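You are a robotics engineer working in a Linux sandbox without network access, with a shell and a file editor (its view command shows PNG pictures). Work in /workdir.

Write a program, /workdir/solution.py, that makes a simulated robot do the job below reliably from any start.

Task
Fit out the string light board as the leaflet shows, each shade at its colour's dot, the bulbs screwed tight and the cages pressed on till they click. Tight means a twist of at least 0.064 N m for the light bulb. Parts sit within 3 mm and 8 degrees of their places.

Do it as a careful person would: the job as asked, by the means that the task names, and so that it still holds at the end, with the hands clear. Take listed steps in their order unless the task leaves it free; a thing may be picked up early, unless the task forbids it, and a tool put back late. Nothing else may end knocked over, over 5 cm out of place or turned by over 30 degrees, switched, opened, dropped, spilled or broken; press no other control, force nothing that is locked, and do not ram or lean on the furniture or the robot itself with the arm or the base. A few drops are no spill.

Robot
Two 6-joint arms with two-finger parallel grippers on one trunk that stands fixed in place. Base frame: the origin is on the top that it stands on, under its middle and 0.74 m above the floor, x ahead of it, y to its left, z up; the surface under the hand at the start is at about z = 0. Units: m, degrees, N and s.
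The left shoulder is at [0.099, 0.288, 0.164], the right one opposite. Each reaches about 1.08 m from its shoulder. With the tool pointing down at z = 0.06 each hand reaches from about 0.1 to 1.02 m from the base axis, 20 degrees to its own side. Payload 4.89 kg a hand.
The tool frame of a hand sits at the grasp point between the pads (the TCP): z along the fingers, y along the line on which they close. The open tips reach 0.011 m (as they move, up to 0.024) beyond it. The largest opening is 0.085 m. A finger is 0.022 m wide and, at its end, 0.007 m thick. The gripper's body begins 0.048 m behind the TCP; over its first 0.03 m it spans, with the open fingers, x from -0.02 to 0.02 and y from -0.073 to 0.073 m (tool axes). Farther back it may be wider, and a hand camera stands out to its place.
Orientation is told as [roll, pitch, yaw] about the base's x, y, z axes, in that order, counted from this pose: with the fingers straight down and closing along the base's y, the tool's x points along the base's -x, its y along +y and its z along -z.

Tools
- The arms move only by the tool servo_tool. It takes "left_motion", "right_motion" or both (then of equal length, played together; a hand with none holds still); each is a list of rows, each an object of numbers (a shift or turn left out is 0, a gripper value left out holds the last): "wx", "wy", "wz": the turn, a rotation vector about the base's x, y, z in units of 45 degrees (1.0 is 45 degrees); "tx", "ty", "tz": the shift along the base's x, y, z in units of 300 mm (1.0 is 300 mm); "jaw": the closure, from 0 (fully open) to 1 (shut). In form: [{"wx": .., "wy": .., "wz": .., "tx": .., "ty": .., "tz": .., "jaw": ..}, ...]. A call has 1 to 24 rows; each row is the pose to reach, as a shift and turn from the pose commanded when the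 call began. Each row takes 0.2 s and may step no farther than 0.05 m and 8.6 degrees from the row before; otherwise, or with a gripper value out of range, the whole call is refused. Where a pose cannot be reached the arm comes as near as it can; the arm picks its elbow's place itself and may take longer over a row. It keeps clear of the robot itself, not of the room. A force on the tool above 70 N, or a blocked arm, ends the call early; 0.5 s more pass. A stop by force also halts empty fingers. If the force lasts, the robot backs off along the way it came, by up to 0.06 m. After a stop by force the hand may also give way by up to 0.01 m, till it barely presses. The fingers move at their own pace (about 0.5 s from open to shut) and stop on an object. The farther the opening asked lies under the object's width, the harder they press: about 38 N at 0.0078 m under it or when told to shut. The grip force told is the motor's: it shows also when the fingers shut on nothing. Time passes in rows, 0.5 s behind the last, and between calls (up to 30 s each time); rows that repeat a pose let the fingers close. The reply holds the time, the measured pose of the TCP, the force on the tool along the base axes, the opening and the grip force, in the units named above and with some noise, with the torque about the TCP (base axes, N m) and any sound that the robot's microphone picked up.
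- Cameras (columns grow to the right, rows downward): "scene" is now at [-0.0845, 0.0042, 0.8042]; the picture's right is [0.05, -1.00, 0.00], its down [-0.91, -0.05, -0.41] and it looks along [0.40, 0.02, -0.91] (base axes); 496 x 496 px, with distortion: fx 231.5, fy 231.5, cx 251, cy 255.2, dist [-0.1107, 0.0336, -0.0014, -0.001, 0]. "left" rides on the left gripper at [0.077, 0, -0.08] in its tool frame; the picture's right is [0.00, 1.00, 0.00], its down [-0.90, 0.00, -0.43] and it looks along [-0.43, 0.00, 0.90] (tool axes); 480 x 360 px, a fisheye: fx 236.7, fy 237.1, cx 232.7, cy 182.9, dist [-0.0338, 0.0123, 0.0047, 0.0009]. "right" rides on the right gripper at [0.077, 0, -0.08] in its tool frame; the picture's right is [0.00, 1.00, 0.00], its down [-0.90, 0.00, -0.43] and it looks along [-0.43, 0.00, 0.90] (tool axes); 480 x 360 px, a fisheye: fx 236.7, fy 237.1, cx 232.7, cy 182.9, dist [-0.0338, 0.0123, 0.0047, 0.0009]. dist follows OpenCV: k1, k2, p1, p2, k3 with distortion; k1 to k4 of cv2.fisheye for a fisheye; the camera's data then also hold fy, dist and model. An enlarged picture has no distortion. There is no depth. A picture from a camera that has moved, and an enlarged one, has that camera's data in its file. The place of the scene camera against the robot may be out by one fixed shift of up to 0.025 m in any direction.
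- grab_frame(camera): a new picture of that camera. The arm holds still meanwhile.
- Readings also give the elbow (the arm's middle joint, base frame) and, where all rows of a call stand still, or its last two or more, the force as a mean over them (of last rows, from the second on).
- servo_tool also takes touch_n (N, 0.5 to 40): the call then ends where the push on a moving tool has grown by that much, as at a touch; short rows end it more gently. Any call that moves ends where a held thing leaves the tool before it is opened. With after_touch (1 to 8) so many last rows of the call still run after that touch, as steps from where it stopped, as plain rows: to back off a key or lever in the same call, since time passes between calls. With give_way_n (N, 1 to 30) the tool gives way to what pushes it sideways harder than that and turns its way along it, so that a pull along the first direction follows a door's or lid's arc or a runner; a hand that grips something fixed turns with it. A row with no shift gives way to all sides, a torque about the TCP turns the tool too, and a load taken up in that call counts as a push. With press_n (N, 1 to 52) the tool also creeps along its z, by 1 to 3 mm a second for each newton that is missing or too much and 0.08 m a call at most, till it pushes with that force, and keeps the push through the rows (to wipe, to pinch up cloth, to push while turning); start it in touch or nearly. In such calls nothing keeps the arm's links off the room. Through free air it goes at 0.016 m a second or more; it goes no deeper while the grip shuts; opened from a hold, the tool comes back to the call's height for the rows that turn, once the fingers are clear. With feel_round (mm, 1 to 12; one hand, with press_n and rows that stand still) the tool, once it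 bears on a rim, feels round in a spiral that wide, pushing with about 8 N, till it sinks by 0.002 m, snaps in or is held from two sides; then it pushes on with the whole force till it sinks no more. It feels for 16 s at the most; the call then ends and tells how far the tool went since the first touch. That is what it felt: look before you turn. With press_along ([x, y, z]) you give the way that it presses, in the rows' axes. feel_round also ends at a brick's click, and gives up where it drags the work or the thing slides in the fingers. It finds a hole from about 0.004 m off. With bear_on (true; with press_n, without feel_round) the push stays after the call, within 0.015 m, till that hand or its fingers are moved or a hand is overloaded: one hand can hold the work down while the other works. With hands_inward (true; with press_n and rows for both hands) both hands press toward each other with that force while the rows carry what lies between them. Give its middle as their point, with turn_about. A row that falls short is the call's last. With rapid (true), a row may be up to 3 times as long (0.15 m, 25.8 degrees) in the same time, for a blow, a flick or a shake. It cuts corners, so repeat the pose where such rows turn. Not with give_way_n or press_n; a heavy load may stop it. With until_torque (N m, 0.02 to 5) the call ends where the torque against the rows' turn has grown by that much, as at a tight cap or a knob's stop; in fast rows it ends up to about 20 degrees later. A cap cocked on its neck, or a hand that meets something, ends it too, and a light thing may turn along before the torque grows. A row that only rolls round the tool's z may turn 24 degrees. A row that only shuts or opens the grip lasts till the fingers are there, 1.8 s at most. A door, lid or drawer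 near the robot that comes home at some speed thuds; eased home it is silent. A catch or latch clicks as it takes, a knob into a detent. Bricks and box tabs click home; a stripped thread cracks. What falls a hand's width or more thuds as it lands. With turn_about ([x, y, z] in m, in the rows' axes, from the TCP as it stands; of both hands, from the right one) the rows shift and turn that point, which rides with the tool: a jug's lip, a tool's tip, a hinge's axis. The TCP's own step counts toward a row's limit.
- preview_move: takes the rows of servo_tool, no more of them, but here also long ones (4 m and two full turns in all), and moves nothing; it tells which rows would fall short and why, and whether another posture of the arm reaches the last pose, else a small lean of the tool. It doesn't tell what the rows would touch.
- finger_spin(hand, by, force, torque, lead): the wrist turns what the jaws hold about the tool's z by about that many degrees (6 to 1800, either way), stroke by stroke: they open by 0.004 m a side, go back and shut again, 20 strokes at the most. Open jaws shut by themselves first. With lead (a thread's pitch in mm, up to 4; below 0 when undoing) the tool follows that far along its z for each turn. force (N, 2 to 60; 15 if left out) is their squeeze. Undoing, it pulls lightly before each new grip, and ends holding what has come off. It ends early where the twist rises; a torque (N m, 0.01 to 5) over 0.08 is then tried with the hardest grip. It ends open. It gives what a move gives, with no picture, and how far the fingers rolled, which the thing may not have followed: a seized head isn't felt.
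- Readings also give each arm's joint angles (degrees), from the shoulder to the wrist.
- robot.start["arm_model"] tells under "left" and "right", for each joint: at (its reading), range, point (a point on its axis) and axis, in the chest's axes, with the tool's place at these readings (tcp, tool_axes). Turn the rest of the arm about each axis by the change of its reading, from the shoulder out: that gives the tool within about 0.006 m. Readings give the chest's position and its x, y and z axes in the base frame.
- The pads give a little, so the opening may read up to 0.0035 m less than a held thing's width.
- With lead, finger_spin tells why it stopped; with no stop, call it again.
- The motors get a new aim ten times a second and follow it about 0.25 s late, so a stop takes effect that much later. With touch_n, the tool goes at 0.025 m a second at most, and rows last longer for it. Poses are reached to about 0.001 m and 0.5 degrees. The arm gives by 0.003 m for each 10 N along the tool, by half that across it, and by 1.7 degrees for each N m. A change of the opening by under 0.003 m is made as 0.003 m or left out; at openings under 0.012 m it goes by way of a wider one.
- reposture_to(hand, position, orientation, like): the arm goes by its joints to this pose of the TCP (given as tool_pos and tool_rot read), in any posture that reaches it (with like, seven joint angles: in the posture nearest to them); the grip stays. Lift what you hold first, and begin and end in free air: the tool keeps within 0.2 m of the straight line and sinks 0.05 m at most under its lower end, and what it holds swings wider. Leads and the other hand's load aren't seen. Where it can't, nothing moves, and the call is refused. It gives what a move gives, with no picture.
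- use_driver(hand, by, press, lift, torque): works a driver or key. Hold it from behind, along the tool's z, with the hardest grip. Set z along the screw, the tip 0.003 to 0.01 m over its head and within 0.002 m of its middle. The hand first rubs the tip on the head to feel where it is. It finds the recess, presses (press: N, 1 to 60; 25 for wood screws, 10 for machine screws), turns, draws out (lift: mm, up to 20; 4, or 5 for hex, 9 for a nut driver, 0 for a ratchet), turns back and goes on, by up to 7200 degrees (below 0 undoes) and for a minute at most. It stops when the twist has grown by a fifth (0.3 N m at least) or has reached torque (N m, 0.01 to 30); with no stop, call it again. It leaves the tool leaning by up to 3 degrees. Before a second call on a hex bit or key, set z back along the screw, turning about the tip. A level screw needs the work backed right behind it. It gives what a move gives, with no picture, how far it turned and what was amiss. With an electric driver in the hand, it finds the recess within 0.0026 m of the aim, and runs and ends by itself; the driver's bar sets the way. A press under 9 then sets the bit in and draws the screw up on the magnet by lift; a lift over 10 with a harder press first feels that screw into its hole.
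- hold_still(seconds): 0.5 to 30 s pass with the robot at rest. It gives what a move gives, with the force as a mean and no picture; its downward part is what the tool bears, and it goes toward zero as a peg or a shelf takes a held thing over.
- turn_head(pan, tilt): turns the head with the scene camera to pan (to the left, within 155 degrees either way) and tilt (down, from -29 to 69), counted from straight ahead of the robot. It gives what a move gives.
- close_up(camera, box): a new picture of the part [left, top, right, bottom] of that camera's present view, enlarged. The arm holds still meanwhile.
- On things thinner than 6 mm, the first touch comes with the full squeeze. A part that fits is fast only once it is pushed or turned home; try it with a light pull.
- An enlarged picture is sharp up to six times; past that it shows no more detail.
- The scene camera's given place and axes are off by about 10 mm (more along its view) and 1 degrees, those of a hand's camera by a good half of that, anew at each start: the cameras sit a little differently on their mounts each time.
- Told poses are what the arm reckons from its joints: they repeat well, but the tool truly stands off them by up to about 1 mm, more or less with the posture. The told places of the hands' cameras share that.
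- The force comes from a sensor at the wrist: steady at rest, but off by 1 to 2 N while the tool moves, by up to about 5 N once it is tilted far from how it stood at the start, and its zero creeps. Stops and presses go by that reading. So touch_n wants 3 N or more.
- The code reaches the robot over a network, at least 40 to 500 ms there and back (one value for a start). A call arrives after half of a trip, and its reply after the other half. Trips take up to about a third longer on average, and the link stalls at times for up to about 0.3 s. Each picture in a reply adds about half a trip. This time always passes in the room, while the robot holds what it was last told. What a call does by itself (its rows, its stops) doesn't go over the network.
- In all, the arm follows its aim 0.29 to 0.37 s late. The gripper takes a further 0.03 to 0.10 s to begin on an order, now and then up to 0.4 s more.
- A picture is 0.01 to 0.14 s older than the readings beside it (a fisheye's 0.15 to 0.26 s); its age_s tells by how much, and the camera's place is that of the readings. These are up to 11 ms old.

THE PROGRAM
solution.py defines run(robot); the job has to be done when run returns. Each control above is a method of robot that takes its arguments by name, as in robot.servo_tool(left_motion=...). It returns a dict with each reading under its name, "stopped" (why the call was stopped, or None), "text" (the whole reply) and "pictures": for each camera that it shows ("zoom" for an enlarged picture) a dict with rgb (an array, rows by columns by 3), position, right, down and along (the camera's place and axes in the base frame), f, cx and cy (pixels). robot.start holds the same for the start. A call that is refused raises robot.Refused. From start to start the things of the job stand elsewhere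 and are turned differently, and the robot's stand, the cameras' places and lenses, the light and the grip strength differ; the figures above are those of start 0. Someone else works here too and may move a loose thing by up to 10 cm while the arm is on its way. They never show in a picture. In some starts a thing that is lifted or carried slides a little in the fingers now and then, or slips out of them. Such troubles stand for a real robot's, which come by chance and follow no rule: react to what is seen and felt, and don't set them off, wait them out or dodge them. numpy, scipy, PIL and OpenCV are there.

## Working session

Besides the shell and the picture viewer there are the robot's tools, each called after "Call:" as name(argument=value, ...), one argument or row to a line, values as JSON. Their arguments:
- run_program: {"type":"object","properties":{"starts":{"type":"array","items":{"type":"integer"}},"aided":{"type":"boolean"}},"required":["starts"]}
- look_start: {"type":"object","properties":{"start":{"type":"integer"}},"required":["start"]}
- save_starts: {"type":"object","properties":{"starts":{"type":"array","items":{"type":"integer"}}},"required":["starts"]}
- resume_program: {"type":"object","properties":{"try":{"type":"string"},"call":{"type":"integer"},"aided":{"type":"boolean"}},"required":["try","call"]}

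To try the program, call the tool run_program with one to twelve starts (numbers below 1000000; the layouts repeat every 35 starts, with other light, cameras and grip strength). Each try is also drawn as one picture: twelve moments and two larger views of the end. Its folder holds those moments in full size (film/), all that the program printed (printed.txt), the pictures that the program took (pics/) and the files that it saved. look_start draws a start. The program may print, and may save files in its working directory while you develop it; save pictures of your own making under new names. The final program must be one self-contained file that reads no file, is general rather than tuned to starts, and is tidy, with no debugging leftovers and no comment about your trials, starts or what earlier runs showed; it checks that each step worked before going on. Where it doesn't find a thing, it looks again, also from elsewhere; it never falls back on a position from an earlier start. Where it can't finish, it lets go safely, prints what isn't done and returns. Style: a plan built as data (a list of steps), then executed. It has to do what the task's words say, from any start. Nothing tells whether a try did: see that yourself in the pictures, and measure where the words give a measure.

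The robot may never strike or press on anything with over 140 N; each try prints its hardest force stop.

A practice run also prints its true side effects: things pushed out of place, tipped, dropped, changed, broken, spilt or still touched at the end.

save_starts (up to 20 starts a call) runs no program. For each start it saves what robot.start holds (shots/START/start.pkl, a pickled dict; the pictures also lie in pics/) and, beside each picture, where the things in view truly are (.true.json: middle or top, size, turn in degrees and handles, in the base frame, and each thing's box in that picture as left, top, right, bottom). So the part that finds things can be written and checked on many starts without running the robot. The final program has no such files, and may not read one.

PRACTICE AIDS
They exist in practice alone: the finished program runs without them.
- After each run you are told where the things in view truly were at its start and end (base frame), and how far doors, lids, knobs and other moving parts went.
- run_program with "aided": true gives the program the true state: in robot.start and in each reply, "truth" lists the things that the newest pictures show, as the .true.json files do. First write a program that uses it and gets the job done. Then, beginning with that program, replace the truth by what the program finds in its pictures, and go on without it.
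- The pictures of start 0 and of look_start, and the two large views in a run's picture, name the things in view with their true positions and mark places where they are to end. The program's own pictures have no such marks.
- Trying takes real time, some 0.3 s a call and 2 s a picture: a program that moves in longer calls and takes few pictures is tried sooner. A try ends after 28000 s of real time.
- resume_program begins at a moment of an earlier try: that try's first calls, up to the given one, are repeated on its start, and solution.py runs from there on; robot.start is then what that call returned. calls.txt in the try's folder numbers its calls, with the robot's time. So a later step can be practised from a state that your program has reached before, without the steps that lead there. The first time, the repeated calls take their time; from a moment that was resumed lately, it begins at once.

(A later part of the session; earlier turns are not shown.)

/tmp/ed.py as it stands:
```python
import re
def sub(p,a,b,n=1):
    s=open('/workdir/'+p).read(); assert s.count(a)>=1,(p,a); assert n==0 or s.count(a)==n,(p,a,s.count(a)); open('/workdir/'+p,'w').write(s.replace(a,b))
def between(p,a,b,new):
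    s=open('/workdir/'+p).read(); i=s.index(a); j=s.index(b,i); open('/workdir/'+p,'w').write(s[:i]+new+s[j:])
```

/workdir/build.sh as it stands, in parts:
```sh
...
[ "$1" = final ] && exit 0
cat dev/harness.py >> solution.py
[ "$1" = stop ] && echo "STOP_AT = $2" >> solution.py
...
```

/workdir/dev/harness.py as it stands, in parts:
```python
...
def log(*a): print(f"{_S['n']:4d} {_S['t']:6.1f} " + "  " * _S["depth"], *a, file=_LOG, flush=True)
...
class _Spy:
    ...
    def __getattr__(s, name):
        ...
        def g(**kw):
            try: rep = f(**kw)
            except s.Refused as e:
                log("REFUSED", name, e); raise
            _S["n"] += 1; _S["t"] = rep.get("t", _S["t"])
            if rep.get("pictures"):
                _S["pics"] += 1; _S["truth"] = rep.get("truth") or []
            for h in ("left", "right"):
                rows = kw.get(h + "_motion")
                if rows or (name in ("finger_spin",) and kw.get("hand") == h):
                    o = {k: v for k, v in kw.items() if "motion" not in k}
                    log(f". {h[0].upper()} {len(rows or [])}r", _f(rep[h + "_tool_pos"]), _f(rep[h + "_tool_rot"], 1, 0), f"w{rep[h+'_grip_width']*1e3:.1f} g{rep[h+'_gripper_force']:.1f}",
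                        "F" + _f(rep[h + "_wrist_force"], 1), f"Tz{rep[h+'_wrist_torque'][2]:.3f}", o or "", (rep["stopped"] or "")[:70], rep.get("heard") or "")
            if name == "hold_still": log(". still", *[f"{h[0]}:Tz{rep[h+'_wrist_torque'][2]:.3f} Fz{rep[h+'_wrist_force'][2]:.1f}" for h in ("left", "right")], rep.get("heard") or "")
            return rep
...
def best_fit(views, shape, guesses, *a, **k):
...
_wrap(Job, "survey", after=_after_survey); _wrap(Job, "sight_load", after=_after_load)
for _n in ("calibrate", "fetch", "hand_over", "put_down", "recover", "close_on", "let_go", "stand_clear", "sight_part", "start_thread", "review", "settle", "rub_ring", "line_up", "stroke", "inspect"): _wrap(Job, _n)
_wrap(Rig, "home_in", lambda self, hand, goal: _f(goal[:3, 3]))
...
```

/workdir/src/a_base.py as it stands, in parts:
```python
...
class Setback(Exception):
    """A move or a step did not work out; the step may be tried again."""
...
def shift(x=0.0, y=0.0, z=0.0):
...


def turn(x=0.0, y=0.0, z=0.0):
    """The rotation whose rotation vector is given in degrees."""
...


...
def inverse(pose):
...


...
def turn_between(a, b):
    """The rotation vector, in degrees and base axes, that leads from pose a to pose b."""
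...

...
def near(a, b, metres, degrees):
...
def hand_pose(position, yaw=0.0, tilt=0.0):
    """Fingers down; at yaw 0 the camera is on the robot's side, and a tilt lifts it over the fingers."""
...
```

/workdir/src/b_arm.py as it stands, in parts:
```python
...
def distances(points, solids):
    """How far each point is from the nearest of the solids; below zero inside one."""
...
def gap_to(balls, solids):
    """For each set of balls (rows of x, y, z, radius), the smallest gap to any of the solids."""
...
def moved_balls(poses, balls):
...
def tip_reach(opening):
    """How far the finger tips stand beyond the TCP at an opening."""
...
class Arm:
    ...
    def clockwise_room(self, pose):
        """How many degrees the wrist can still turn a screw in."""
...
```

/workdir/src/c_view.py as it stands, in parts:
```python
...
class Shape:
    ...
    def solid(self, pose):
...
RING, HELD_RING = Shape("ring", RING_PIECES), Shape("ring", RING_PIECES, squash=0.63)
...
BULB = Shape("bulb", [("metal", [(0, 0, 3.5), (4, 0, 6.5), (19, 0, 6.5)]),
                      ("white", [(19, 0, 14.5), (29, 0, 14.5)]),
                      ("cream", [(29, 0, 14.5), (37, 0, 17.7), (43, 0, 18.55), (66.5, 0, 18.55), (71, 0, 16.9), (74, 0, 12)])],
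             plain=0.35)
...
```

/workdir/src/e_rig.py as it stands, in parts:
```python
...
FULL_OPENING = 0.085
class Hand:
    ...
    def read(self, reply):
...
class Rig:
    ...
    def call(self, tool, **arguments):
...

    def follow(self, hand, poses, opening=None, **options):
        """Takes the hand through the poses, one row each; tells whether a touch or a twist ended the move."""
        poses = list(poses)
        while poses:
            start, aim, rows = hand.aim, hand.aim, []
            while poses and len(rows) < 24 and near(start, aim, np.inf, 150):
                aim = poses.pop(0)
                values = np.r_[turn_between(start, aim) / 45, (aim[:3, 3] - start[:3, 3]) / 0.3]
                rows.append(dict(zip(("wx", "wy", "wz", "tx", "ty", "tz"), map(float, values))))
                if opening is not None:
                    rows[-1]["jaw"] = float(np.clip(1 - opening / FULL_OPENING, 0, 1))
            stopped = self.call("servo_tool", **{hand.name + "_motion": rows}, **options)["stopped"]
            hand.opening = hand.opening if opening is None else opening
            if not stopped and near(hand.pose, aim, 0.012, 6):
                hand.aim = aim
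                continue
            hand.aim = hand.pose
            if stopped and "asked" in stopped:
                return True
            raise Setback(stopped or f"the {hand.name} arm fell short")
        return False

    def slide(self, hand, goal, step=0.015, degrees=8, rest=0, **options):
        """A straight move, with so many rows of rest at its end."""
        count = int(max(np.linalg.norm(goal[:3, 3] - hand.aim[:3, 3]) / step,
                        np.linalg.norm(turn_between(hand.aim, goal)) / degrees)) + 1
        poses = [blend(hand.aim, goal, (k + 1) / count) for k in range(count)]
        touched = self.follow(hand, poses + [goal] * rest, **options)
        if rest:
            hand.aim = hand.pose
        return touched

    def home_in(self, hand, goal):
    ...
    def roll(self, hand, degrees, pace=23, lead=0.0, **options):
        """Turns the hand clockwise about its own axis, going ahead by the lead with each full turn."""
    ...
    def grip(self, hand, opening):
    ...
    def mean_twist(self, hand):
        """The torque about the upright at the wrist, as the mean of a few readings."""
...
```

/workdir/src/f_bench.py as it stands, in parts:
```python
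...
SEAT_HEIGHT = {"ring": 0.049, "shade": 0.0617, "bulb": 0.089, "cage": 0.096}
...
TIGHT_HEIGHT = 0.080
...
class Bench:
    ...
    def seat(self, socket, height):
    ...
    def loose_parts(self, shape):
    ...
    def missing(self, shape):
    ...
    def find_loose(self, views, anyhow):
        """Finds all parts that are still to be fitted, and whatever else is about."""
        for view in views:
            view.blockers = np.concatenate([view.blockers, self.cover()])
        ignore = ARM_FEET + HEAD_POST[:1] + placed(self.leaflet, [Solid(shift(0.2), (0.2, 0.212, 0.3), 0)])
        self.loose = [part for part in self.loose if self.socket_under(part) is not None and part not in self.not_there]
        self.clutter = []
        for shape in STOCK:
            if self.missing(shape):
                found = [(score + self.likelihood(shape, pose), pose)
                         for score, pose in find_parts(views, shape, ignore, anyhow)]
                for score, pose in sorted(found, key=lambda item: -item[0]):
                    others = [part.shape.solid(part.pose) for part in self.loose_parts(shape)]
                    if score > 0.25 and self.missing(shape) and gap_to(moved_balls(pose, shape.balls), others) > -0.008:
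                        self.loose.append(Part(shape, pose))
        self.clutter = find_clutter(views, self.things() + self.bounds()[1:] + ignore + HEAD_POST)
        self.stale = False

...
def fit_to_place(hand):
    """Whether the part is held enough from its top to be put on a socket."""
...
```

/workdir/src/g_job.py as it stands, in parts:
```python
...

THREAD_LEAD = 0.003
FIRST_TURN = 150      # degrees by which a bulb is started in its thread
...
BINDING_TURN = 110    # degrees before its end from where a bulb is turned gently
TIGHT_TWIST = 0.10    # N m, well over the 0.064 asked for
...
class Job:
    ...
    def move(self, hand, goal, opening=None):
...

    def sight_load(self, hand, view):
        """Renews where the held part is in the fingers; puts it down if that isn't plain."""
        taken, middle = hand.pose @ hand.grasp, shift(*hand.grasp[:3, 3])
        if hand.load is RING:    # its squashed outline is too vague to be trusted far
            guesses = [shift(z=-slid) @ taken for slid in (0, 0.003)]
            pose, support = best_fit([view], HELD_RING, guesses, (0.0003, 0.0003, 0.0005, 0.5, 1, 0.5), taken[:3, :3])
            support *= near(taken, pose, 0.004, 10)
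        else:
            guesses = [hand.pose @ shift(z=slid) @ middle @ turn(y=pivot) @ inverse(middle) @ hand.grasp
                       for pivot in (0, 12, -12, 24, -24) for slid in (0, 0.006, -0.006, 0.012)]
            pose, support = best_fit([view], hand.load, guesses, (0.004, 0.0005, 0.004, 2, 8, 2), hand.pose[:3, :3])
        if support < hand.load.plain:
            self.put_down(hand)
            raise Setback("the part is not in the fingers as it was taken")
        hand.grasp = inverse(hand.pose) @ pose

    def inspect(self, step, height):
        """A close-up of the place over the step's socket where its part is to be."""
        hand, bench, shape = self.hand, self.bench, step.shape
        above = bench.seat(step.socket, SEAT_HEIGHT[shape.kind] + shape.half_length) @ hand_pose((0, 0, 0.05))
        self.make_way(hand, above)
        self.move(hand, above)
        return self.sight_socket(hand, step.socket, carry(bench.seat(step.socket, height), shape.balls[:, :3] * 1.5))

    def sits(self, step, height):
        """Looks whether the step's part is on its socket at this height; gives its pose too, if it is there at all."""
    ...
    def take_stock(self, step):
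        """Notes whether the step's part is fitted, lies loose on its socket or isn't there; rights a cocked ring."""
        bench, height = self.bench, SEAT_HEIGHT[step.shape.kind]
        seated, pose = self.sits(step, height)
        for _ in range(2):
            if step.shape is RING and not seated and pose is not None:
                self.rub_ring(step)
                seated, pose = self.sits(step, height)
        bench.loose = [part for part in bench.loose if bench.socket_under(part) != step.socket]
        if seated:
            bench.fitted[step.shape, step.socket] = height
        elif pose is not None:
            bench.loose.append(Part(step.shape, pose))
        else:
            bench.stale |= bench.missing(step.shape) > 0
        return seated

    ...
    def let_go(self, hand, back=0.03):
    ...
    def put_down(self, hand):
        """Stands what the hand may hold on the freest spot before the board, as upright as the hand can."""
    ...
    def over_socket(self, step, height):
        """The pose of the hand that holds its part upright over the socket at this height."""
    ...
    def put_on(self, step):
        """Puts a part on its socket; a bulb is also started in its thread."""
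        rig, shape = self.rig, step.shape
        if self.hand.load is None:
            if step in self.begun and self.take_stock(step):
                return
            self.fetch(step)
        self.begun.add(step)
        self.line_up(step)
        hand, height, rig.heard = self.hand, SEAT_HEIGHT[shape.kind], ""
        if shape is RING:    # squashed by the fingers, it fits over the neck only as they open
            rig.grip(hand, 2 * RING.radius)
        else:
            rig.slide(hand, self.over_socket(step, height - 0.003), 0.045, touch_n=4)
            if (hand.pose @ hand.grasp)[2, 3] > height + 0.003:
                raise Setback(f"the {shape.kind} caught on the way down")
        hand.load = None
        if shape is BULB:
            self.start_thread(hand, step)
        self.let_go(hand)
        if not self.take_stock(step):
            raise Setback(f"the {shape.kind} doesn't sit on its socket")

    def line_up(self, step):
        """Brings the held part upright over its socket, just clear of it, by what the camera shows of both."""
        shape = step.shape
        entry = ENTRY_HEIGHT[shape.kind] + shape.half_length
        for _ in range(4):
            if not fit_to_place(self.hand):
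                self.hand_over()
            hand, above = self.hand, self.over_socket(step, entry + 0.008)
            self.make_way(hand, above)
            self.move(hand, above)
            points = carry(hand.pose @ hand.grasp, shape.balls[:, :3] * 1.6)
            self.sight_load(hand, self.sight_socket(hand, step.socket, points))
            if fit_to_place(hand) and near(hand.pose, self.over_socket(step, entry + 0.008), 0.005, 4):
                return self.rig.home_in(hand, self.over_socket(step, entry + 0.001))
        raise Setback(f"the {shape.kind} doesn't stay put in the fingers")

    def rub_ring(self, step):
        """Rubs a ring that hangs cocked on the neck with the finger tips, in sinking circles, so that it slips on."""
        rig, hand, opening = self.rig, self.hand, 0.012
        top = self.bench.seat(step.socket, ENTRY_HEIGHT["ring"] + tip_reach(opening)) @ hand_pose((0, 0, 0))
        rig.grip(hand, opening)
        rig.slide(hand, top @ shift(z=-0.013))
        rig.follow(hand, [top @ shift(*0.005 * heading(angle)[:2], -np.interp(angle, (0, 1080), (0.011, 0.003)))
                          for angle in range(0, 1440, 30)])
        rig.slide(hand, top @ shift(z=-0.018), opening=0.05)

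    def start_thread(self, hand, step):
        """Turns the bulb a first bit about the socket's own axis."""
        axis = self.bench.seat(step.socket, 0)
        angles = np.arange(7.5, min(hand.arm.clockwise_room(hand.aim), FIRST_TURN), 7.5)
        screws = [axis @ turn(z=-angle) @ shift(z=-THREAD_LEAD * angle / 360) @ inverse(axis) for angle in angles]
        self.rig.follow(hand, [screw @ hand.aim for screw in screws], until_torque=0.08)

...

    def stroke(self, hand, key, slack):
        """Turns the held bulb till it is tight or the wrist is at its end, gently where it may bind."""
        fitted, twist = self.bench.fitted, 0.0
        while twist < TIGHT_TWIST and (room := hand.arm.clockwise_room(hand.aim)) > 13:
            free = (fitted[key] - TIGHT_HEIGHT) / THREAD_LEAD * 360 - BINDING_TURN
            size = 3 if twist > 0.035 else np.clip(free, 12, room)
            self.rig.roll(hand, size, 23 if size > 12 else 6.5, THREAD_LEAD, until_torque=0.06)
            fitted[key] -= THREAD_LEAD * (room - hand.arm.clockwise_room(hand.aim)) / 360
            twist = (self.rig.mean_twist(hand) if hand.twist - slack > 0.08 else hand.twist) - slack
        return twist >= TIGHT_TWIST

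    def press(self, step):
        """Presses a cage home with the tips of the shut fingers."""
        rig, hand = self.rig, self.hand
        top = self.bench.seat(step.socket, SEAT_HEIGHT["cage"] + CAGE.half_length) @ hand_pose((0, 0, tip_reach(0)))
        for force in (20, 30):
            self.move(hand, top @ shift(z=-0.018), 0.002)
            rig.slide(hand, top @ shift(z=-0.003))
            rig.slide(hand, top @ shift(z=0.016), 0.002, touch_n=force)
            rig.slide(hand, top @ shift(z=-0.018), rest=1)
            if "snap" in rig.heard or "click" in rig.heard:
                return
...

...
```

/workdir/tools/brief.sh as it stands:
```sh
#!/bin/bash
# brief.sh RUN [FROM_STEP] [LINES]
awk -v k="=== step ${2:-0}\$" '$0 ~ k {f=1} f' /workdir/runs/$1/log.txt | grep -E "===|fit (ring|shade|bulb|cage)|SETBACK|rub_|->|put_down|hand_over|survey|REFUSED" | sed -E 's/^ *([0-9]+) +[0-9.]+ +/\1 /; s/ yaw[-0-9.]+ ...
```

```bash
cd /workdir && cat > /tmp/e4.py <<'EOF'
exec(open('/tmp/ed.py').read())
between('src/g_job.py','    def sight_load','    def inspect','''    def sight_load(self, hand, view):
        """Renews where the held part is in the fingers: it may have slid down, or else swung between them."""
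        shape = HELD_RING if hand.load is RING else hand.load
        taken, axes, middle = hand.pose @ hand.grasp, hand.pose[:3, :3], shift(*hand.grasp[:3, 3])
        support = 0
        if fit_to_place(hand):
            guesses = [shift(z=-slid) @ taken for slid in np.arange(0, 0.45 * shape.half_length + 0.002, 0.003)]
            pose, support = best_fit([view], shape, guesses, (0.0002, 0.0003, 0.002, 0.3, 0.3, 0.3), taken[:3, :3])
        if support < shape.plain and not shape.flat:
            guesses = [hand.pose @ shift(z=slid) @ middle @ turn(y=swung) @ inverse(middle) @ hand.grasp
                       for swung in (0, 12, -12, 24, -24) for slid in (0, 0.005)]
            pose, support = best_fit([view], shape, guesses, (0.002, 0.0005, 0.002, 1, 8, 1), axes)
        if support < shape.plain:
            self.put_down(hand)
            raise Setback("the part is not in the fingers as it was taken")
        hand.grasp = inverse(hand.pose) @ pose

''')
sub('src/g_job.py','''        for _ in range(2):
            if step.shape is RING and not seated and pose is not None:
                self.rub_ring(step)
                seated, pose = self.sits(step, height)
''','''        if step.shape is RING and not seated and pose is not None:
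            self.seat_ring(step)
            seated, pose = self.sits(step, height)
''')
between('src/g_job.py','        hand, height, rig.heard = self.hand','    def line_up','''        hand, rig.heard = self.hand, ""
        if shape is not RING:    # squashed by the fingers, a ring fits over the neck only as they open
            self.lower(hand, step)
        hand.load = None
        if shape is BULB:
            self.start_thread(hand, step)
        self.let_go(hand, 0.014 if shape is RING else 0.03)
        if shape is RING:
            self.seat_ring(step)
        if not self.take_stock(step):
            raise Setback(f"the {shape.kind} doesn't sit on its socket")

''')
between('src/g_job.py','    def rub_ring','    def start_thread','''    def lower(self, hand, step):
        """Lowers the part till it bears on its seat, feeling round for the way in if it catches."""
        def too_high():
            return (hand.pose @ hand.grasp)[2, 3] > height + 0.003

        height = SEAT_HEIGHT[step.shape.kind]
        if not self.rig.slide(hand, self.over_socket(step, height - 0.007), 0.045, touch_n=4):
            raise Setback(f"the {step.shape.kind} met no seat")
        if too_high():
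            self.rig.feel_round(hand)
        if too_high():
            raise Setback(f"the {step.shape.kind} caught on the way down")

    def seat_ring(self, step):
        """Strokes a ring that may hang cocked on the neck outward and down, from one side after another."""
        rig, hand = self.rig, self.hand
        for yaw in (0, 90, 45, -45):
            def tips_at(height):
                return self.bench.seat(step.socket, height + tip_reach(0.02)) @ hand_pose((0, 0, 0), yaw * hand.arm.side)

            rig.slide(hand, tips_at(0.076), opening=max(hand.opening, 0.04))
            rig.grip(hand, RING_STROKE[0][1])
            heights, openings = zip(*RING_STROKE)
            stuck = rig.follow(hand, map(tips_at, heights), openings, touch_n=10)
            stuck = stuck and hand.pose[2, 3] > tips_at(0.0555)[2, 3]
            rig.slide(hand, tips_at(0.076), opening=0.05)
            if not stuck:
                return

''')
sub('src/g_job.py','''THREAD_LEAD = 0.003''','''# Heights of the finger tips, and their openings, as they level a ring and then follow it down the neck.
RING_STROKE = [(0.072 - 0.00085 * k, 0.012 + 0.003 * (k // 2)) for k in range(12)] + [
    (height, 0.027) for height in np.arange(0.061, 0.053, -0.0014)]

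THREAD_LEAD = 0.003''')
between('src/g_job.py','    def stroke','    def press','''    def stroke(self, hand, key, slack):
        """Turns the held bulb till it is tight or the wrist is at its end, gently where it may bind."""
        rig, fitted, binds = self.rig, self.bench.fitted, False
        while (room := hand.arm.clockwise_room(hand.aim)) > 6:
            free = (fitted[key] - TIGHT_HEIGHT) / THREAD_LEAD * 360 - BINDING_TURN
            if binds:
                rig.roll(hand, 4)
                if hand.twist - slack > TIGHT_TWIST - 0.01 and rig.mean_twist(hand) - slack > TIGHT_TWIST:
                    return True
                binds = hand.twist - slack > 0.025
            else:
                degrees, pace = (min(free, room), 23) if free > 20 else (room, 6)
                binds = rig.roll(hand, degrees, pace, THREAD_LEAD, until_torque=0.06)
            fitted[key] -= THREAD_LEAD * (room - hand.arm.clockwise_room(hand.aim)) / 360
        return False

''')
between('src/e_rig.py','    def follow','    def slide','''    def follow(self, hand, poses, opening=None, **options):
        """Takes the hand through the poses, one row each; tells whether a touch or a twist ended the move.

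        opening: one for all rows, or one for each.
        """
        poses = list(poses)
        openings = list(np.broadcast_to(opening, len(poses)))
        while poses:
            start, aim, rows = hand.aim, hand.aim, []
            while poses and len(rows) < 24 and near(start, aim, np.inf, 150):
                aim, opening = poses.pop(0), openings.pop(0)
                values = np.r_[turn_between(start, aim) / 45, (aim[:3, 3] - start[:3, 3]) / 0.3]
                rows.append(dict(zip(("wx", "wy", "wz", "tx", "ty", "tz"), map(float, values))))
                if opening is not None:
                    rows[-1]["jaw"] = float(np.clip(1 - opening / FULL_OPENING, 0, 1))
            stopped = self.call("servo_tool", **{hand.name + "_motion": rows}, **options)["stopped"]
            hand.opening = hand.opening if opening is None else float(opening)
            if not stopped and near(hand.pose, aim, 0.012, 6):
                hand.aim = aim
                continue
            hand.aim = hand.pose
            if stopped and "asked" in stopped:
                return True
            raise Setback(stopped or f"the {hand.name} arm fell short")
        return False

    def feel_round(self, hand):
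        """Presses lightly downward and feels round for a way in."""
        self.call("servo_tool", **{hand.name + "_motion": [{}] * 3}, press_n=6, press_along=[0, 0, -1], feel_round=4)
        hand.aim = hand.pose

''')
sub('src/f_bench.py','''                    others = [part.shape.solid(part.pose) for part in self.loose_parts(shape)]
                    if score > 0.25 and self.missing(shape) and gap_to(moved_balls(pose, shape.balls), others) > -0.008:
''','''                    others = [part.shape.solid(part.pose) for part in self.loose_parts(shape)]
                    apart = gap_to(moved_balls(pose, shape.balls), others) > -0.008 and distances(pose[:3, 3], others) > 0.009
                    if score > 0.25 and self.missing(shape) and apart:
''')
sub('dev/harness.py','"rub_ring"','"seat_ring", "lower"')
sub('dev/harness.py','''            if name == "hold_still"''','''            if kw.get("feel_round"): log("FEEL", rep["text"][-330:].replace("\\n", " | "))
            if name == "hold_still"''')
EOF
python3 /tmp/e4.py && sed -i 's/rub_|/seat_ring|FEEL|/' tools/brief.sh && ./build.sh stop 5
```

```text
(no output)
```

Call:
run_program(
  starts=[2,4,7],
  aided=true,
)

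```text
start 2: the program ran to its end; ended at 360 s after 172 calls; force stops 0; side effects: none; picture: runs/021_start2/film.png
truly, at the start (base frame, m): light board middle [0.37, -0.07, 0.031], turned -90.0 degrees; sealing ring middle [0.103, -0.017, 0.004], turned -71.0 degrees; red shade middle [0.23, -0.425, 0.009], turned 158.0 degrees; sealing ring middle [0.194, -0.031, 0.004], turned -128.0 degrees; yellow shade middle [0.207, 0.159, 0.009], turned 95.0 degrees; sealing ring middle [0.27, -0.033, 0.004], turned 141.0 degrees; green shade middle [0.254, 0.236, 0.009], turned -87.0 degrees; sealing ring middle [0.274, -0.13, 0.004], turned 16.0 degrees; blue shade middle [0.24, -0.275, 0.009], turned -110.0 degrees; sealing ring middle [0.182, -0.118, 0.004], turned -82.0 degrees; pink shade middle [0.128, 0.266, 0.009], turned -111.0 degrees; light bulb middle [0.469, 0.101, 0.019], turned 158.0 degrees; bulb cage middle [0.365, 0.235, 0.038], turned -90.0 degrees; light bulb middle [0.468, -0.029, 0.044], turned -89.0 degrees; bulb cage middle [0.343, 0.301, 0.025], turned 176.0 degrees; light bulb middle [0.469, -0.087, 0.044], turned -89.0 degrees
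truly, at the end (base frame, m): light board middle [0.37, -0.07, 0.031], turned -90.0 degrees; sealing ring middle [0.37, -0.213, 0.049], turned -71.0 degrees; red shade middle [0.23, -0.425, 0.009], turned 158.0 degrees; sealing ring middle [0.371, 0.023, 0.049], turned -136.0 degrees; yellow shade middle [0.207, 0.159, 0.009], turned 95.0 degrees; sealing ring middle [0.37, 0.101, 0.049], turned -45.0 degrees; green shade middle [0.254, 0.236, 0.009], turned -87.0 degrees; sealing ring middle [0.37, -0.056, 0.049], turned 19.0 degrees; blue shade middle [0.24, -0.275, 0.009], turned -110.0 degrees; sealing ring middle [0.369, -0.135, 0.049], turned -91.0 degrees; pink shade middle [0.128, 0.266, 0.009], turned -111.0 degrees; light bulb middle [0.469, 0.101, 0.019], turned 158.0 degrees; bulb cage middle [0.365, 0.235, 0.038], turned -90.0 degrees; light bulb middle [0.468, -0.029, 0.044], turned -89.0 degrees; bulb cage middle [0.343, 0.301, 0.025], turned 176.0 degrees; light bulb middle [0.469, -0.087, 0.044], turned -89.0 degrees
The board is fitted out.
calls 172 t 360 pics 43 cpu 27

start 4: the program ran to its end; ended at 486 s after 269 calls; force stops 0; side effects: none; picture: runs/021_start4/film.png
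truly, at the start (base frame, m): light board middle [0.357, -0.029, 0.031], turned -91.0 degrees; sealing ring middle [0.099, 0.047, 0.004], turned -99.0 degrees; red shade middle [0.188, -0.369, 0.009], turned 14.0 degrees; sealing ring middle [0.17, 0.075, 0.004], turned -164.0 degrees; yellow shade middle [0.207, 0.198, 0.009], turned -153.0 degrees; sealing ring middle [0.272, 0.089, 0.004], turned -106.0 degrees; green shade middle [0.207, 0.325, 0.009], turned 169.0 degrees; sealing ring middle [0.259, 0.007, 0.004], turned 170.0 degrees; blue shade middle [0.228, -0.234, 0.009], turned 171.0 degrees; sealing ring middle [0.258, -0.054, 0.004], turned -167.0 degrees; pink shade middle [0.385, 0.401, 0.009], turned -35.0 degrees; light bulb middle [0.475, 0.152, 0.044], turned -88.0 degrees; bulb cage middle [0.325, 0.279, 0.025], turned 132.0 degrees; light bulb middle [0.477, 0.094, 0.044], turned -88.0 degrees; bulb cage middle [0.548, 0.361, 0.025], turned 133.0 degrees; light bulb middle [0.479, 0.036, 0.044], turned -88.0 degrees
truly, at the end (base frame, m): light board middle [0.356, -0.03, 0.031], turned -90.0 degrees; sealing ring middle [0.099, 0.047, 0.004], turned -99.0 degrees; red shade middle [0.188, -0.369, 0.009], turned 14.0 degrees; sealing ring middle [0.357, 0.059, 0.058], turned -162.0 degrees; yellow shade middle [0.207, 0.198, 0.009], turned -153.0 degrees; sealing ring middle [0.357, 0.14, 0.049], turned 70.0 degrees; green shade middle [0.207, 0.325, 0.009], turned 169.0 degrees; sealing ring middle [0.259, 0.007, 0.004], turned 170.0 degrees; blue shade middle [0.228, -0.234, 0.009], turned 171.0 degrees; sealing ring middle [0.357, -0.016, 0.049], turned -117.0 degrees; pink shade middle [0.385, 0.401, 0.009], turned -35.0 degrees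; light bulb middle [0.475, 0.152, 0.044], turned -88.0 degrees; bulb cage middle [0.325, 0.279, 0.025], turned 132.0 degrees; light bulb middle [0.477, 0.094, 0.044], turned -88.0 degrees; bulb cage middle [0.548, 0.361, 0.025], turned 133.0 degrees; light bulb middle [0.479, 0.036, 0.044], turned -88.0 degrees
put_on: the ring doesn't sit on its socket
put_on: the fingers didn't find the ring
put_on: the fingers didn't find the ring
put_on: the fingers didn't find the ring
put_on: the fingers didn't find the ring
put_on: the fingers didn't find the ring
put_on: the fingers didn't find the ring
put_on: the fingers didn't find the ring
ABORTED
calls 269 t 486 pics 70 cpu 32

start 7: the program ran to its end; ended at 448 s after 235 calls; force stops 0; side effects: none; picture: runs/021_start7/film.png
truly, at the start (base frame, m): light board middle [0.358, -0.074, 0.031], turned -91.0 degrees; sealing ring middle [0.14, -0.027, 0.004], turned -90.0 degrees; red shade middle [0.268, -0.42, 0.009], turned -141.0 degrees; sealing ring middle [0.208, -0.003, 0.004], turned -93.0 degrees; yellow shade middle [0.23, 0.146, 0.009], turned 175.0 degrees; sealing ring middle [0.262, -0.112, 0.004], turned -143.0 degrees; green shade middle [0.136, 0.27, 0.009], turned -78.0 degrees; sealing ring middle [0.181, -0.094, 0.004], turned 169.0 degrees; blue shade middle [0.247, -0.291, 0.009], turned 172.0 degrees; sealing ring middle [0.231, -0.202, 0.004], turned -32.0 degrees; pink shade middle [0.201, 0.362, 0.009], turned -77.0 degrees; light bulb middle [0.449, 0.057, 0.044], turned -81.0 degrees; bulb cage middle [0.293, 0.26, 0.025], turned -40.0 degrees; light bulb middle [0.458, -0.001, 0.044], turned -81.0 degrees; bulb cage middle [0.419, 0.246, 0.025], turned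 94.0 degrees; light bulb middle [0.466, -0.058, 0.044], turned -81.0 degrees
truly, at the end (base frame, m): light board middle [0.358, -0.074, 0.031], turned -91.0 degrees; sealing ring middle [0.355, -0.216, 0.049], turned -115.0 degrees; red shade middle [0.268, -0.42, 0.009], turned -141.0 degrees; sealing ring middle [0.36, 0.096, 0.049], turned 80.0 degrees; yellow shade middle [0.23, 0.146, 0.009], turned 175.0 degrees; sealing ring middle [0.358, -0.062, 0.049], turned -136.0 degrees; green shade middle [0.136, 0.27, 0.009], turned -78.0 degrees; sealing ring middle [0.358, 0.017, 0.049], turned 178.0 degrees; blue shade middle [0.247, -0.291, 0.009], turned 172.0 degrees; sealing ring middle [0.357, -0.137, 0.049], turned 7.0 degrees; pink shade middle [0.201, 0.362, 0.009], turned -77.0 degrees; light bulb middle [0.449, 0.057, 0.044], turned -81.0 degrees; bulb cage middle [0.293, 0.26, 0.025], turned -40.0 degrees; light bulb middle [0.458, -0.001, 0.044], turned -81.0 degrees; bulb cage middle [0.419, 0.246, 0.025], turned 94.0 degrees; light bulb middle [0.466, -0.058, 0.044], turned -81.0 degrees
put_on: the ring doesn't sit on its socket
put_on: the ring doesn't sit on its socket
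put_on: the ring doesn't sit on its socket
The board is fitted out.
calls 235 t 448 pics 52 cpu 29
```

```bash
cd /workdir; for s in 2 4 7; do echo "--- $s"; awk '/=== step 0/{f=1} f' runs/021_start$s/log.txt | grep -E "===|fit ring|SETBACK|touch_n': 10" | grep -v "at([0-9.,-]*,[34]\.[0-9])" | sed -E "s/ +/ /g; s/\{'touch_n': 10\}//; s/stopped in row ([0-9]+).*/STOP \1/; s/ yaw.*//; s/ Tz[-0-9.]+//" | cut -d' ' -f2,4- | cut -c1-110 | head -40; done
```

```text
--- 2
63 === step 0
73 fit ring sup0.96 at(370.0,98.8,73.4) tilt0.3 moved(0.0,-0.0,0.3) err(1.0,-0.2,0.4) tilt0
79 . L 18r (370.3,99.7,78.4) (0,0,0) w26.8 g0.0 F(-0.3,-0.1,0.5)  
82 fit ring sup0.80 at(370.3,100.9,48.5) tilt2.8 moved(-0.3,1.2,-0.5) err(0.3,-0.1,-0.5) tilt0
82 === step 1
91 fit ring sup0.88 at(371.0,21.1,73.4) tilt0.2 moved(-0.0,-0.0,0.5) err(1.0,0.1,0.4) tilt0
99 . L 18r (370.9,23.5,82.3) (1,-0,0) w27.2 g3.0 F(0.3,2.9,1.2)  STOP 18
103 . L 18r (370.5,20.3,78.5) (-1,0,90) w27.2 g0.1 F(0.0,-0.2,0.2)  
106 fit ring sup0.82 at(371.4,22.5,49.4) tilt1.7 moved(0.7,1.0,0.4) err(0.4,-0.5,0.4) tilt0
106 === step 2
115 fit ring sup0.71 at(370.6,-56.3,73.1) tilt0.1 moved(-0.0,0.0,0.8) err(0.6,-0.3,0.1) tilt0
121 . L 18r (370.7,-56.5,78.0) (0,0,0) w26.8 g0.0 F(-0.3,-0.1,0.3)  
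124 fit ring sup0.82 at(370.4,-56.3,48.8) tilt2.3 moved(-0.2,0.1,-0.3) err(0.4,-0.3,-0.2) tilt0
124 === step 3
133 fit ring sup0.92 at(370.8,-135.0,73.0) tilt0.3 moved(-0.0,0.0,-0.1) err(0.8,-0.0,0.0) tilt0
141 . L 18r (370.2,-135.0,78.7) (-0,-0,-0) w26.8 g0.1 F(0.3,-0.7,0.2)  
144 fit ring sup0.84 at(369.5,-135.6,49.0) tilt1.3 moved(-1.1,-0.9,-0.0) err(0.5,-0.6,0.0) tilt0
144 === step 4
153 fit ring sup0.61 at(370.3,-212.2,70.8) tilt0.1 moved(-0.1,-0.0,-2.3) err(0.3,-0.2,-2.2) tilt0
159 . L 18r (370.3,-213.8,83.3) (-0,0,-0) w27.9 g1.5 F(0.0,-1.6,1.5)  STOP 18
163 . L 18r (370.0,-212.5,84.7) (0,0,90) w26.8 g0.0 F(0.0,0.1,0.3)  STOP 18
167 . L 18r (371.0,-211.8,78.1) (0,-0,45) w26.8 g0.1 F(0.5,-0.4,0.4)  
170 fit ring sup0.78 at(370.4,-213.0,48.6) tilt2.9 moved(-0.3,-0.6,-0.5) err(0.4,-0.0,-0.4) tilt0
--- 4
63 === step 0
73 fit ring sup0.61 at(359.0,140.6,72.1) tilt0.2 moved(-0.0,-0.0,-0.8) err(1.0,-0.4,-0.9) tilt0
79 . L 18r (360.0,142.6,89.5) (0,0,-1) w16.8 g0.0 F(-0.5,-0.2,0.6)  STOP 15
83 . L 18r (359.3,139.6,76.9) (-0,0,89) w27.6 g1.5 F(2.8,0.4,2.8)  
86 fit ring sup0.83 at(358.0,139.5,49.2) tilt1.5 moved(-0.7,0.2,0.2) err(-0.0,-0.5,0.2) tilt0
86 === step 1
95 fit ring sup0.98 at(358.1,60.9,73.2) tilt0.2 moved(-0.0,-0.1,-0.3) err(0.1,-0.1,-0.8) tilt0
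101 . L 18r (357.4,61.4,77.9) (-0,0,-1) w27.3 g0.1 F(0.3,0.6,0.3)  
104 fit ring sup0.45 at(357.7,60.3,58.4) tilt24.1 moved(-0.2,-1.3,9.4) err(-0.3,2.3,0.4) tilt35
107 . L 18r (358.1,61.3,78.3) (0,-0,-0) w27.3 g0.1 F(0.9,0.1,0.1)  
110 fit ring sup0.54 at(357.7,59.7,58.2) tilt25.6 moved(-0.1,-1.8,9.2) err(-0.3,1.7,0.2) tilt35
110 SETBACK the ring doesn't sit on its socket
113 fit ring sup0.54 at(357.3,60.5,59.8) tilt25.1 moved(-0.6,-1.3,10.8) err(-0.7,2.5,1.8) tilt35
116 . L 18r (358.9,61.5,77.7) (-0,0,-1) w27.3 g0.0 F(0.0,0.4,0.0)  
119 fit ring sup0.76 at(357.8,59.4,57.9) tilt26.3 moved(-0.1,-2.1,8.9) err(-0.2,0.4,-0.1) tilt35
121 fit ring sup0.95 at(358.0,58.2,57.9) tilt33.9 moved(0.2,-1.3,-0.0) err(-0.0,-0.8,-0.1) tilt35
123 fit ring sup0.93 at(357.9,57.9,58.0) tilt34.2 moved(-0.1,-0.3,0.1) err(-0.1,-1.1,0.0) tilt35
125 fit ring sup0.90 at(357.9,57.3,57.8) tilt34.2 moved(-0.0,-0.6,-0.2) err(-0.1,-1.7,-0.2) tilt35
130 SETBACK the fingers didn't find the ring
133 fit ring sup0.47 at(357.5,60.6,60.4) tilt24.7 moved(-0.5,-1.0,11.4) err(-0.5,1.6,2.4) tilt35
136 . L 18r (358.1,61.6,77.9) (0,0,-0) w27.3 g0.0 F(-0.7,0.6,0.3)  
139 fit ring sup0.67 at(357.7,59.7,57.7) tilt25.3 moved(-0.0,-1.8,8.7) err(-0.3,0.7,-0.3) tilt35
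141 fit ring sup0.93 at(358.1,58.2,58.1) tilt33.8 moved(0.4,-1.5,0.4) err(0.1,-0.8,0.1) tilt35
143 fit ring sup0.98 at(357.5,58.6,58.6) tilt35.7 moved(-0.6,0.4,0.5) err(-0.5,-0.4,0.6) tilt35
145 fit ring sup0.96 at(357.3,58.3,58.6) tilt35.8 moved(-0.2,-0.3,-0.0) err(-0.7,-0.7,0.6) tilt35
150 SETBACK the fingers didn't find the ring
153 fit ring sup0.73 at(357.7,59.5,57.9) tilt26.0 moved(-0.1,-2.1,8.8) err(-0.3,0.5,-0.1) tilt35
156 . L 18r (357.9,61.8,77.6) (-0,0,-1) w27.3 g0.6 F(-0.6,0.4,0.9)  
159 fit ring sup0.76 at(357.8,59.3,57.6) tilt26.9 moved(-0.1,-2.3,8.6) err(-0.2,0.3,-0.4) tilt35
161 fit ring sup0.95 at(357.6,58.6,58.2) tilt34.2 moved(-0.2,-0.7,0.6) err(-0.4,-0.4,0.2) tilt35
163 fit ring sup0.98 at(356.8,58.3,58.4) tilt35.2 moved(-0.8,-0.3,0.2) err(-1.2,-0.7,0.4) tilt35
168 SETBACK the fingers didn't find the ring
171 fit ring sup0.81 at(357.3,59.5,57.5) tilt26.7 moved(-0.1,-2.3,8.5) err(0.3,0.5,-0.5) tilt35
174 . L 18r (357.5,61.7,78.1) (0,-0,-1) w26.7 g0.0 F(0.5,0.6,2.6)  
177 fit ring sup0.66 at(357.2,60.2,57.9) tilt24.1 moved(-0.2,-1.6,8.9) err(-0.8,1.2,-0.1) tilt35
179 fit ring sup0.94 at(357.5,58.3,58.2) tilt33.6 moved(0.3,-2.0,0.3) err(-0.5,-0.7,0.2) tilt35
181 fit ring sup0.97 at(356.9,58.7,58.5) tilt35.3 moved(-0.6,0.5,0.3) err(-1.1,-0.3,0.5) tilt35
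183 fit ring sup0.95 at(357.0,58.3,58.5) tilt35.3 moved(0.0,-0.4,0.0) err(-1.0,-0.7,0.5) tilt35
188 SETBACK the fingers didn't find the ring
191 fit ring sup0.74 at(357.4,59.7,57.8) tilt26.3 moved(-0.1,-2.1,8.8) err(0.4,0.7,-0.2) tilt34
--- 7
63 === step 0
73 fit ring sup0.79 at(359.7,95.5,71.5) tilt0.2 moved(-0.0,0.1,-1.3) err(1.7,-0.5,-1.5) tilt0
79 . L 18r (360.4,96.1,78.5) (-0,-0,-1) w26.8 g0.0 F(-0.2,0.1,0.1)  
82 fit ring sup0.94 at(360.2,99.4,57.4) tilt31.7 moved(0.1,2.9,8.4) err(1.2,0.4,-0.6) tilt34
85 . L 18r (360.2,96.1,78.5) (-0,0,-1) w27.2 g0.1 F(-0.1,-0.2,0.3)  
88 fit ring sup0.96 at(360.1,99.3,57.3) tilt30.9 moved(0.1,2.8,8.3) err(1.1,0.3,-0.7) tilt35
88 SETBACK the ring doesn't sit on its socket
91 fit ring sup0.95 at(360.1,99.4,57.2) tilt31.3 moved(0.1,2.8,8.2) err(1.1,0.4,-0.8) tilt35
94 . L 18r (360.0,96.1,83.7) (-0,0,-1) w26.4 g0.1 F(-0.3,0.0,0.3)  STOP 18
98 . L 18r (360.1,96.8,88.9) (0,0,89) w27.2 g0.9 F(-0.5,-0.5,1.3)  STOP 14
102 . L 18r (360.7,96.3,87.5) (-0,-0,44) w27.6 g1.0 F(2.0,-0.9,1.1)  STOP 16
106 . L 18r (359.2,96.1,79.3) (0,0,-46) w28.0 g2.1 F(-1.1,-5.2,2.9)  
109 fit ring sup0.80 at(360.0,96.6,49.8) tilt0.9 moved(0.1,0.1,0.8) err(0.0,0.6,0.8) tilt0
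109 === step 1
118 fit ring sup0.71 at(358.8,18.5,73.5) tilt0.1 moved(0.0,0.1,0.5) err(-0.2,0.5,0.5) tilt0
124 . L 18r (360.0,18.0,85.6) (-0,-0,-1) w28.0 g2.0 F(-0.1,-2.7,1.6)  STOP 17
128 . L 18r (358.3,19.8,78.4) (0,0,89) w27.2 g0.0 F(0.0,0.1,0.2)  
131 fit ring sup0.84 at(358.1,17.8,48.8) tilt2.3 moved(-1.1,-0.8,-0.2) err(1.1,0.8,-0.2) tilt0
131 === step 2
140 fit ring sup0.69 at(358.7,-59.5,72.5) tilt0.1 moved(-0.0,0.0,-0.2) err(0.7,0.5,-0.5) tilt0
148 . L 18r (357.9,-59.4,77.9) (-0,0,-1) w27.2 g0.0 F(-0.2,-0.1,-0.4)  
151 fit ring sup0.84 at(357.9,-60.6,50.5) tilt33.4 moved(-0.2,-1.2,1.4) err(-0.1,1.4,1.5) tilt0
154 . L 18r (358.3,-59.0,78.6) (0,0,-1) w27.2 g0.0 F(-0.4,0.4,0.0)  
157 fit ring sup0.84 at(357.9,-60.6,50.8) tilt33.4 moved(-0.3,-1.2,1.8) err(-0.1,1.4,1.8) tilt0
157 SETBACK the ring doesn't sit on its socket
160 fit ring sup0.81 at(358.4,-60.8,49.0) tilt31.8 moved(0.1,-1.3,-0.0) err(0.4,1.2,0.0) tilt0
163 . L 18r (358.4,-59.5,78.0) (0,-0,-1) w27.2 g0.0 F(0.5,-0.1,-0.4)  
166 fit ring sup0.80 at(358.3,-60.8,49.0) tilt2.1 moved(0.1,-1.5,-0.1) err(0.3,1.2,-0.0) tilt0
166 === step 3
178 fit ring sup0.59 at(357.1,-137.4,72.3) tilt0.4 moved(-0.0,-0.1,-0.9) err(0.1,-0.4,-0.7) tilt0
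186 . R 18r (357.1,-139.2,77.9) (0,0,-0) w27.2 g0.3 F(0.3,0.6,0.5)  
189 fit ring sup0.68 at(356.4,-141.1,57.5) tilt25.4 moved(-0.0,-2.1,8.5) err(-0.6,0.9,-0.5) tilt35
192 . R 18r (357.0,-139.5,78.1) (0,0,-1) w26.8 g0.1 F(0.0,0.8,0.4)  
195 fit ring sup0.40 at(356.4,-140.8,58.6) tilt22.5 moved(-0.1,-1.5,9.5) err(-0.6,1.2,0.6) tilt35
195 SETBACK the ring doesn't sit on its socket
198 fit ring sup0.41 at(356.6,-140.8,58.5) tilt22.9 moved(-0.0,-1.6,9.4) err(-0.4,1.2,0.5) tilt35
201 . R 18r (356.5,-139.0,92.2) (0,-0,-0) w27.2 g0.1 F(0.4,0.5,0.4)  STOP 11
205 . R 18r (356.7,-139.3,88.6) (-0,0,-91) w28.0 g1.4 F(0.0,0.9,1.3)  STOP 15
209 . R 18r (357.6,-138.8,87.1) (0,0,-46) w28.0 g0.9 F(2.1,1.2,1.6)  STOP 16
213 . R 18r (355.7,-138.5,82.1) (0,-0,44) w27.6 g1.3 F(-0.6,3.1,1.1)  STOP 18
```

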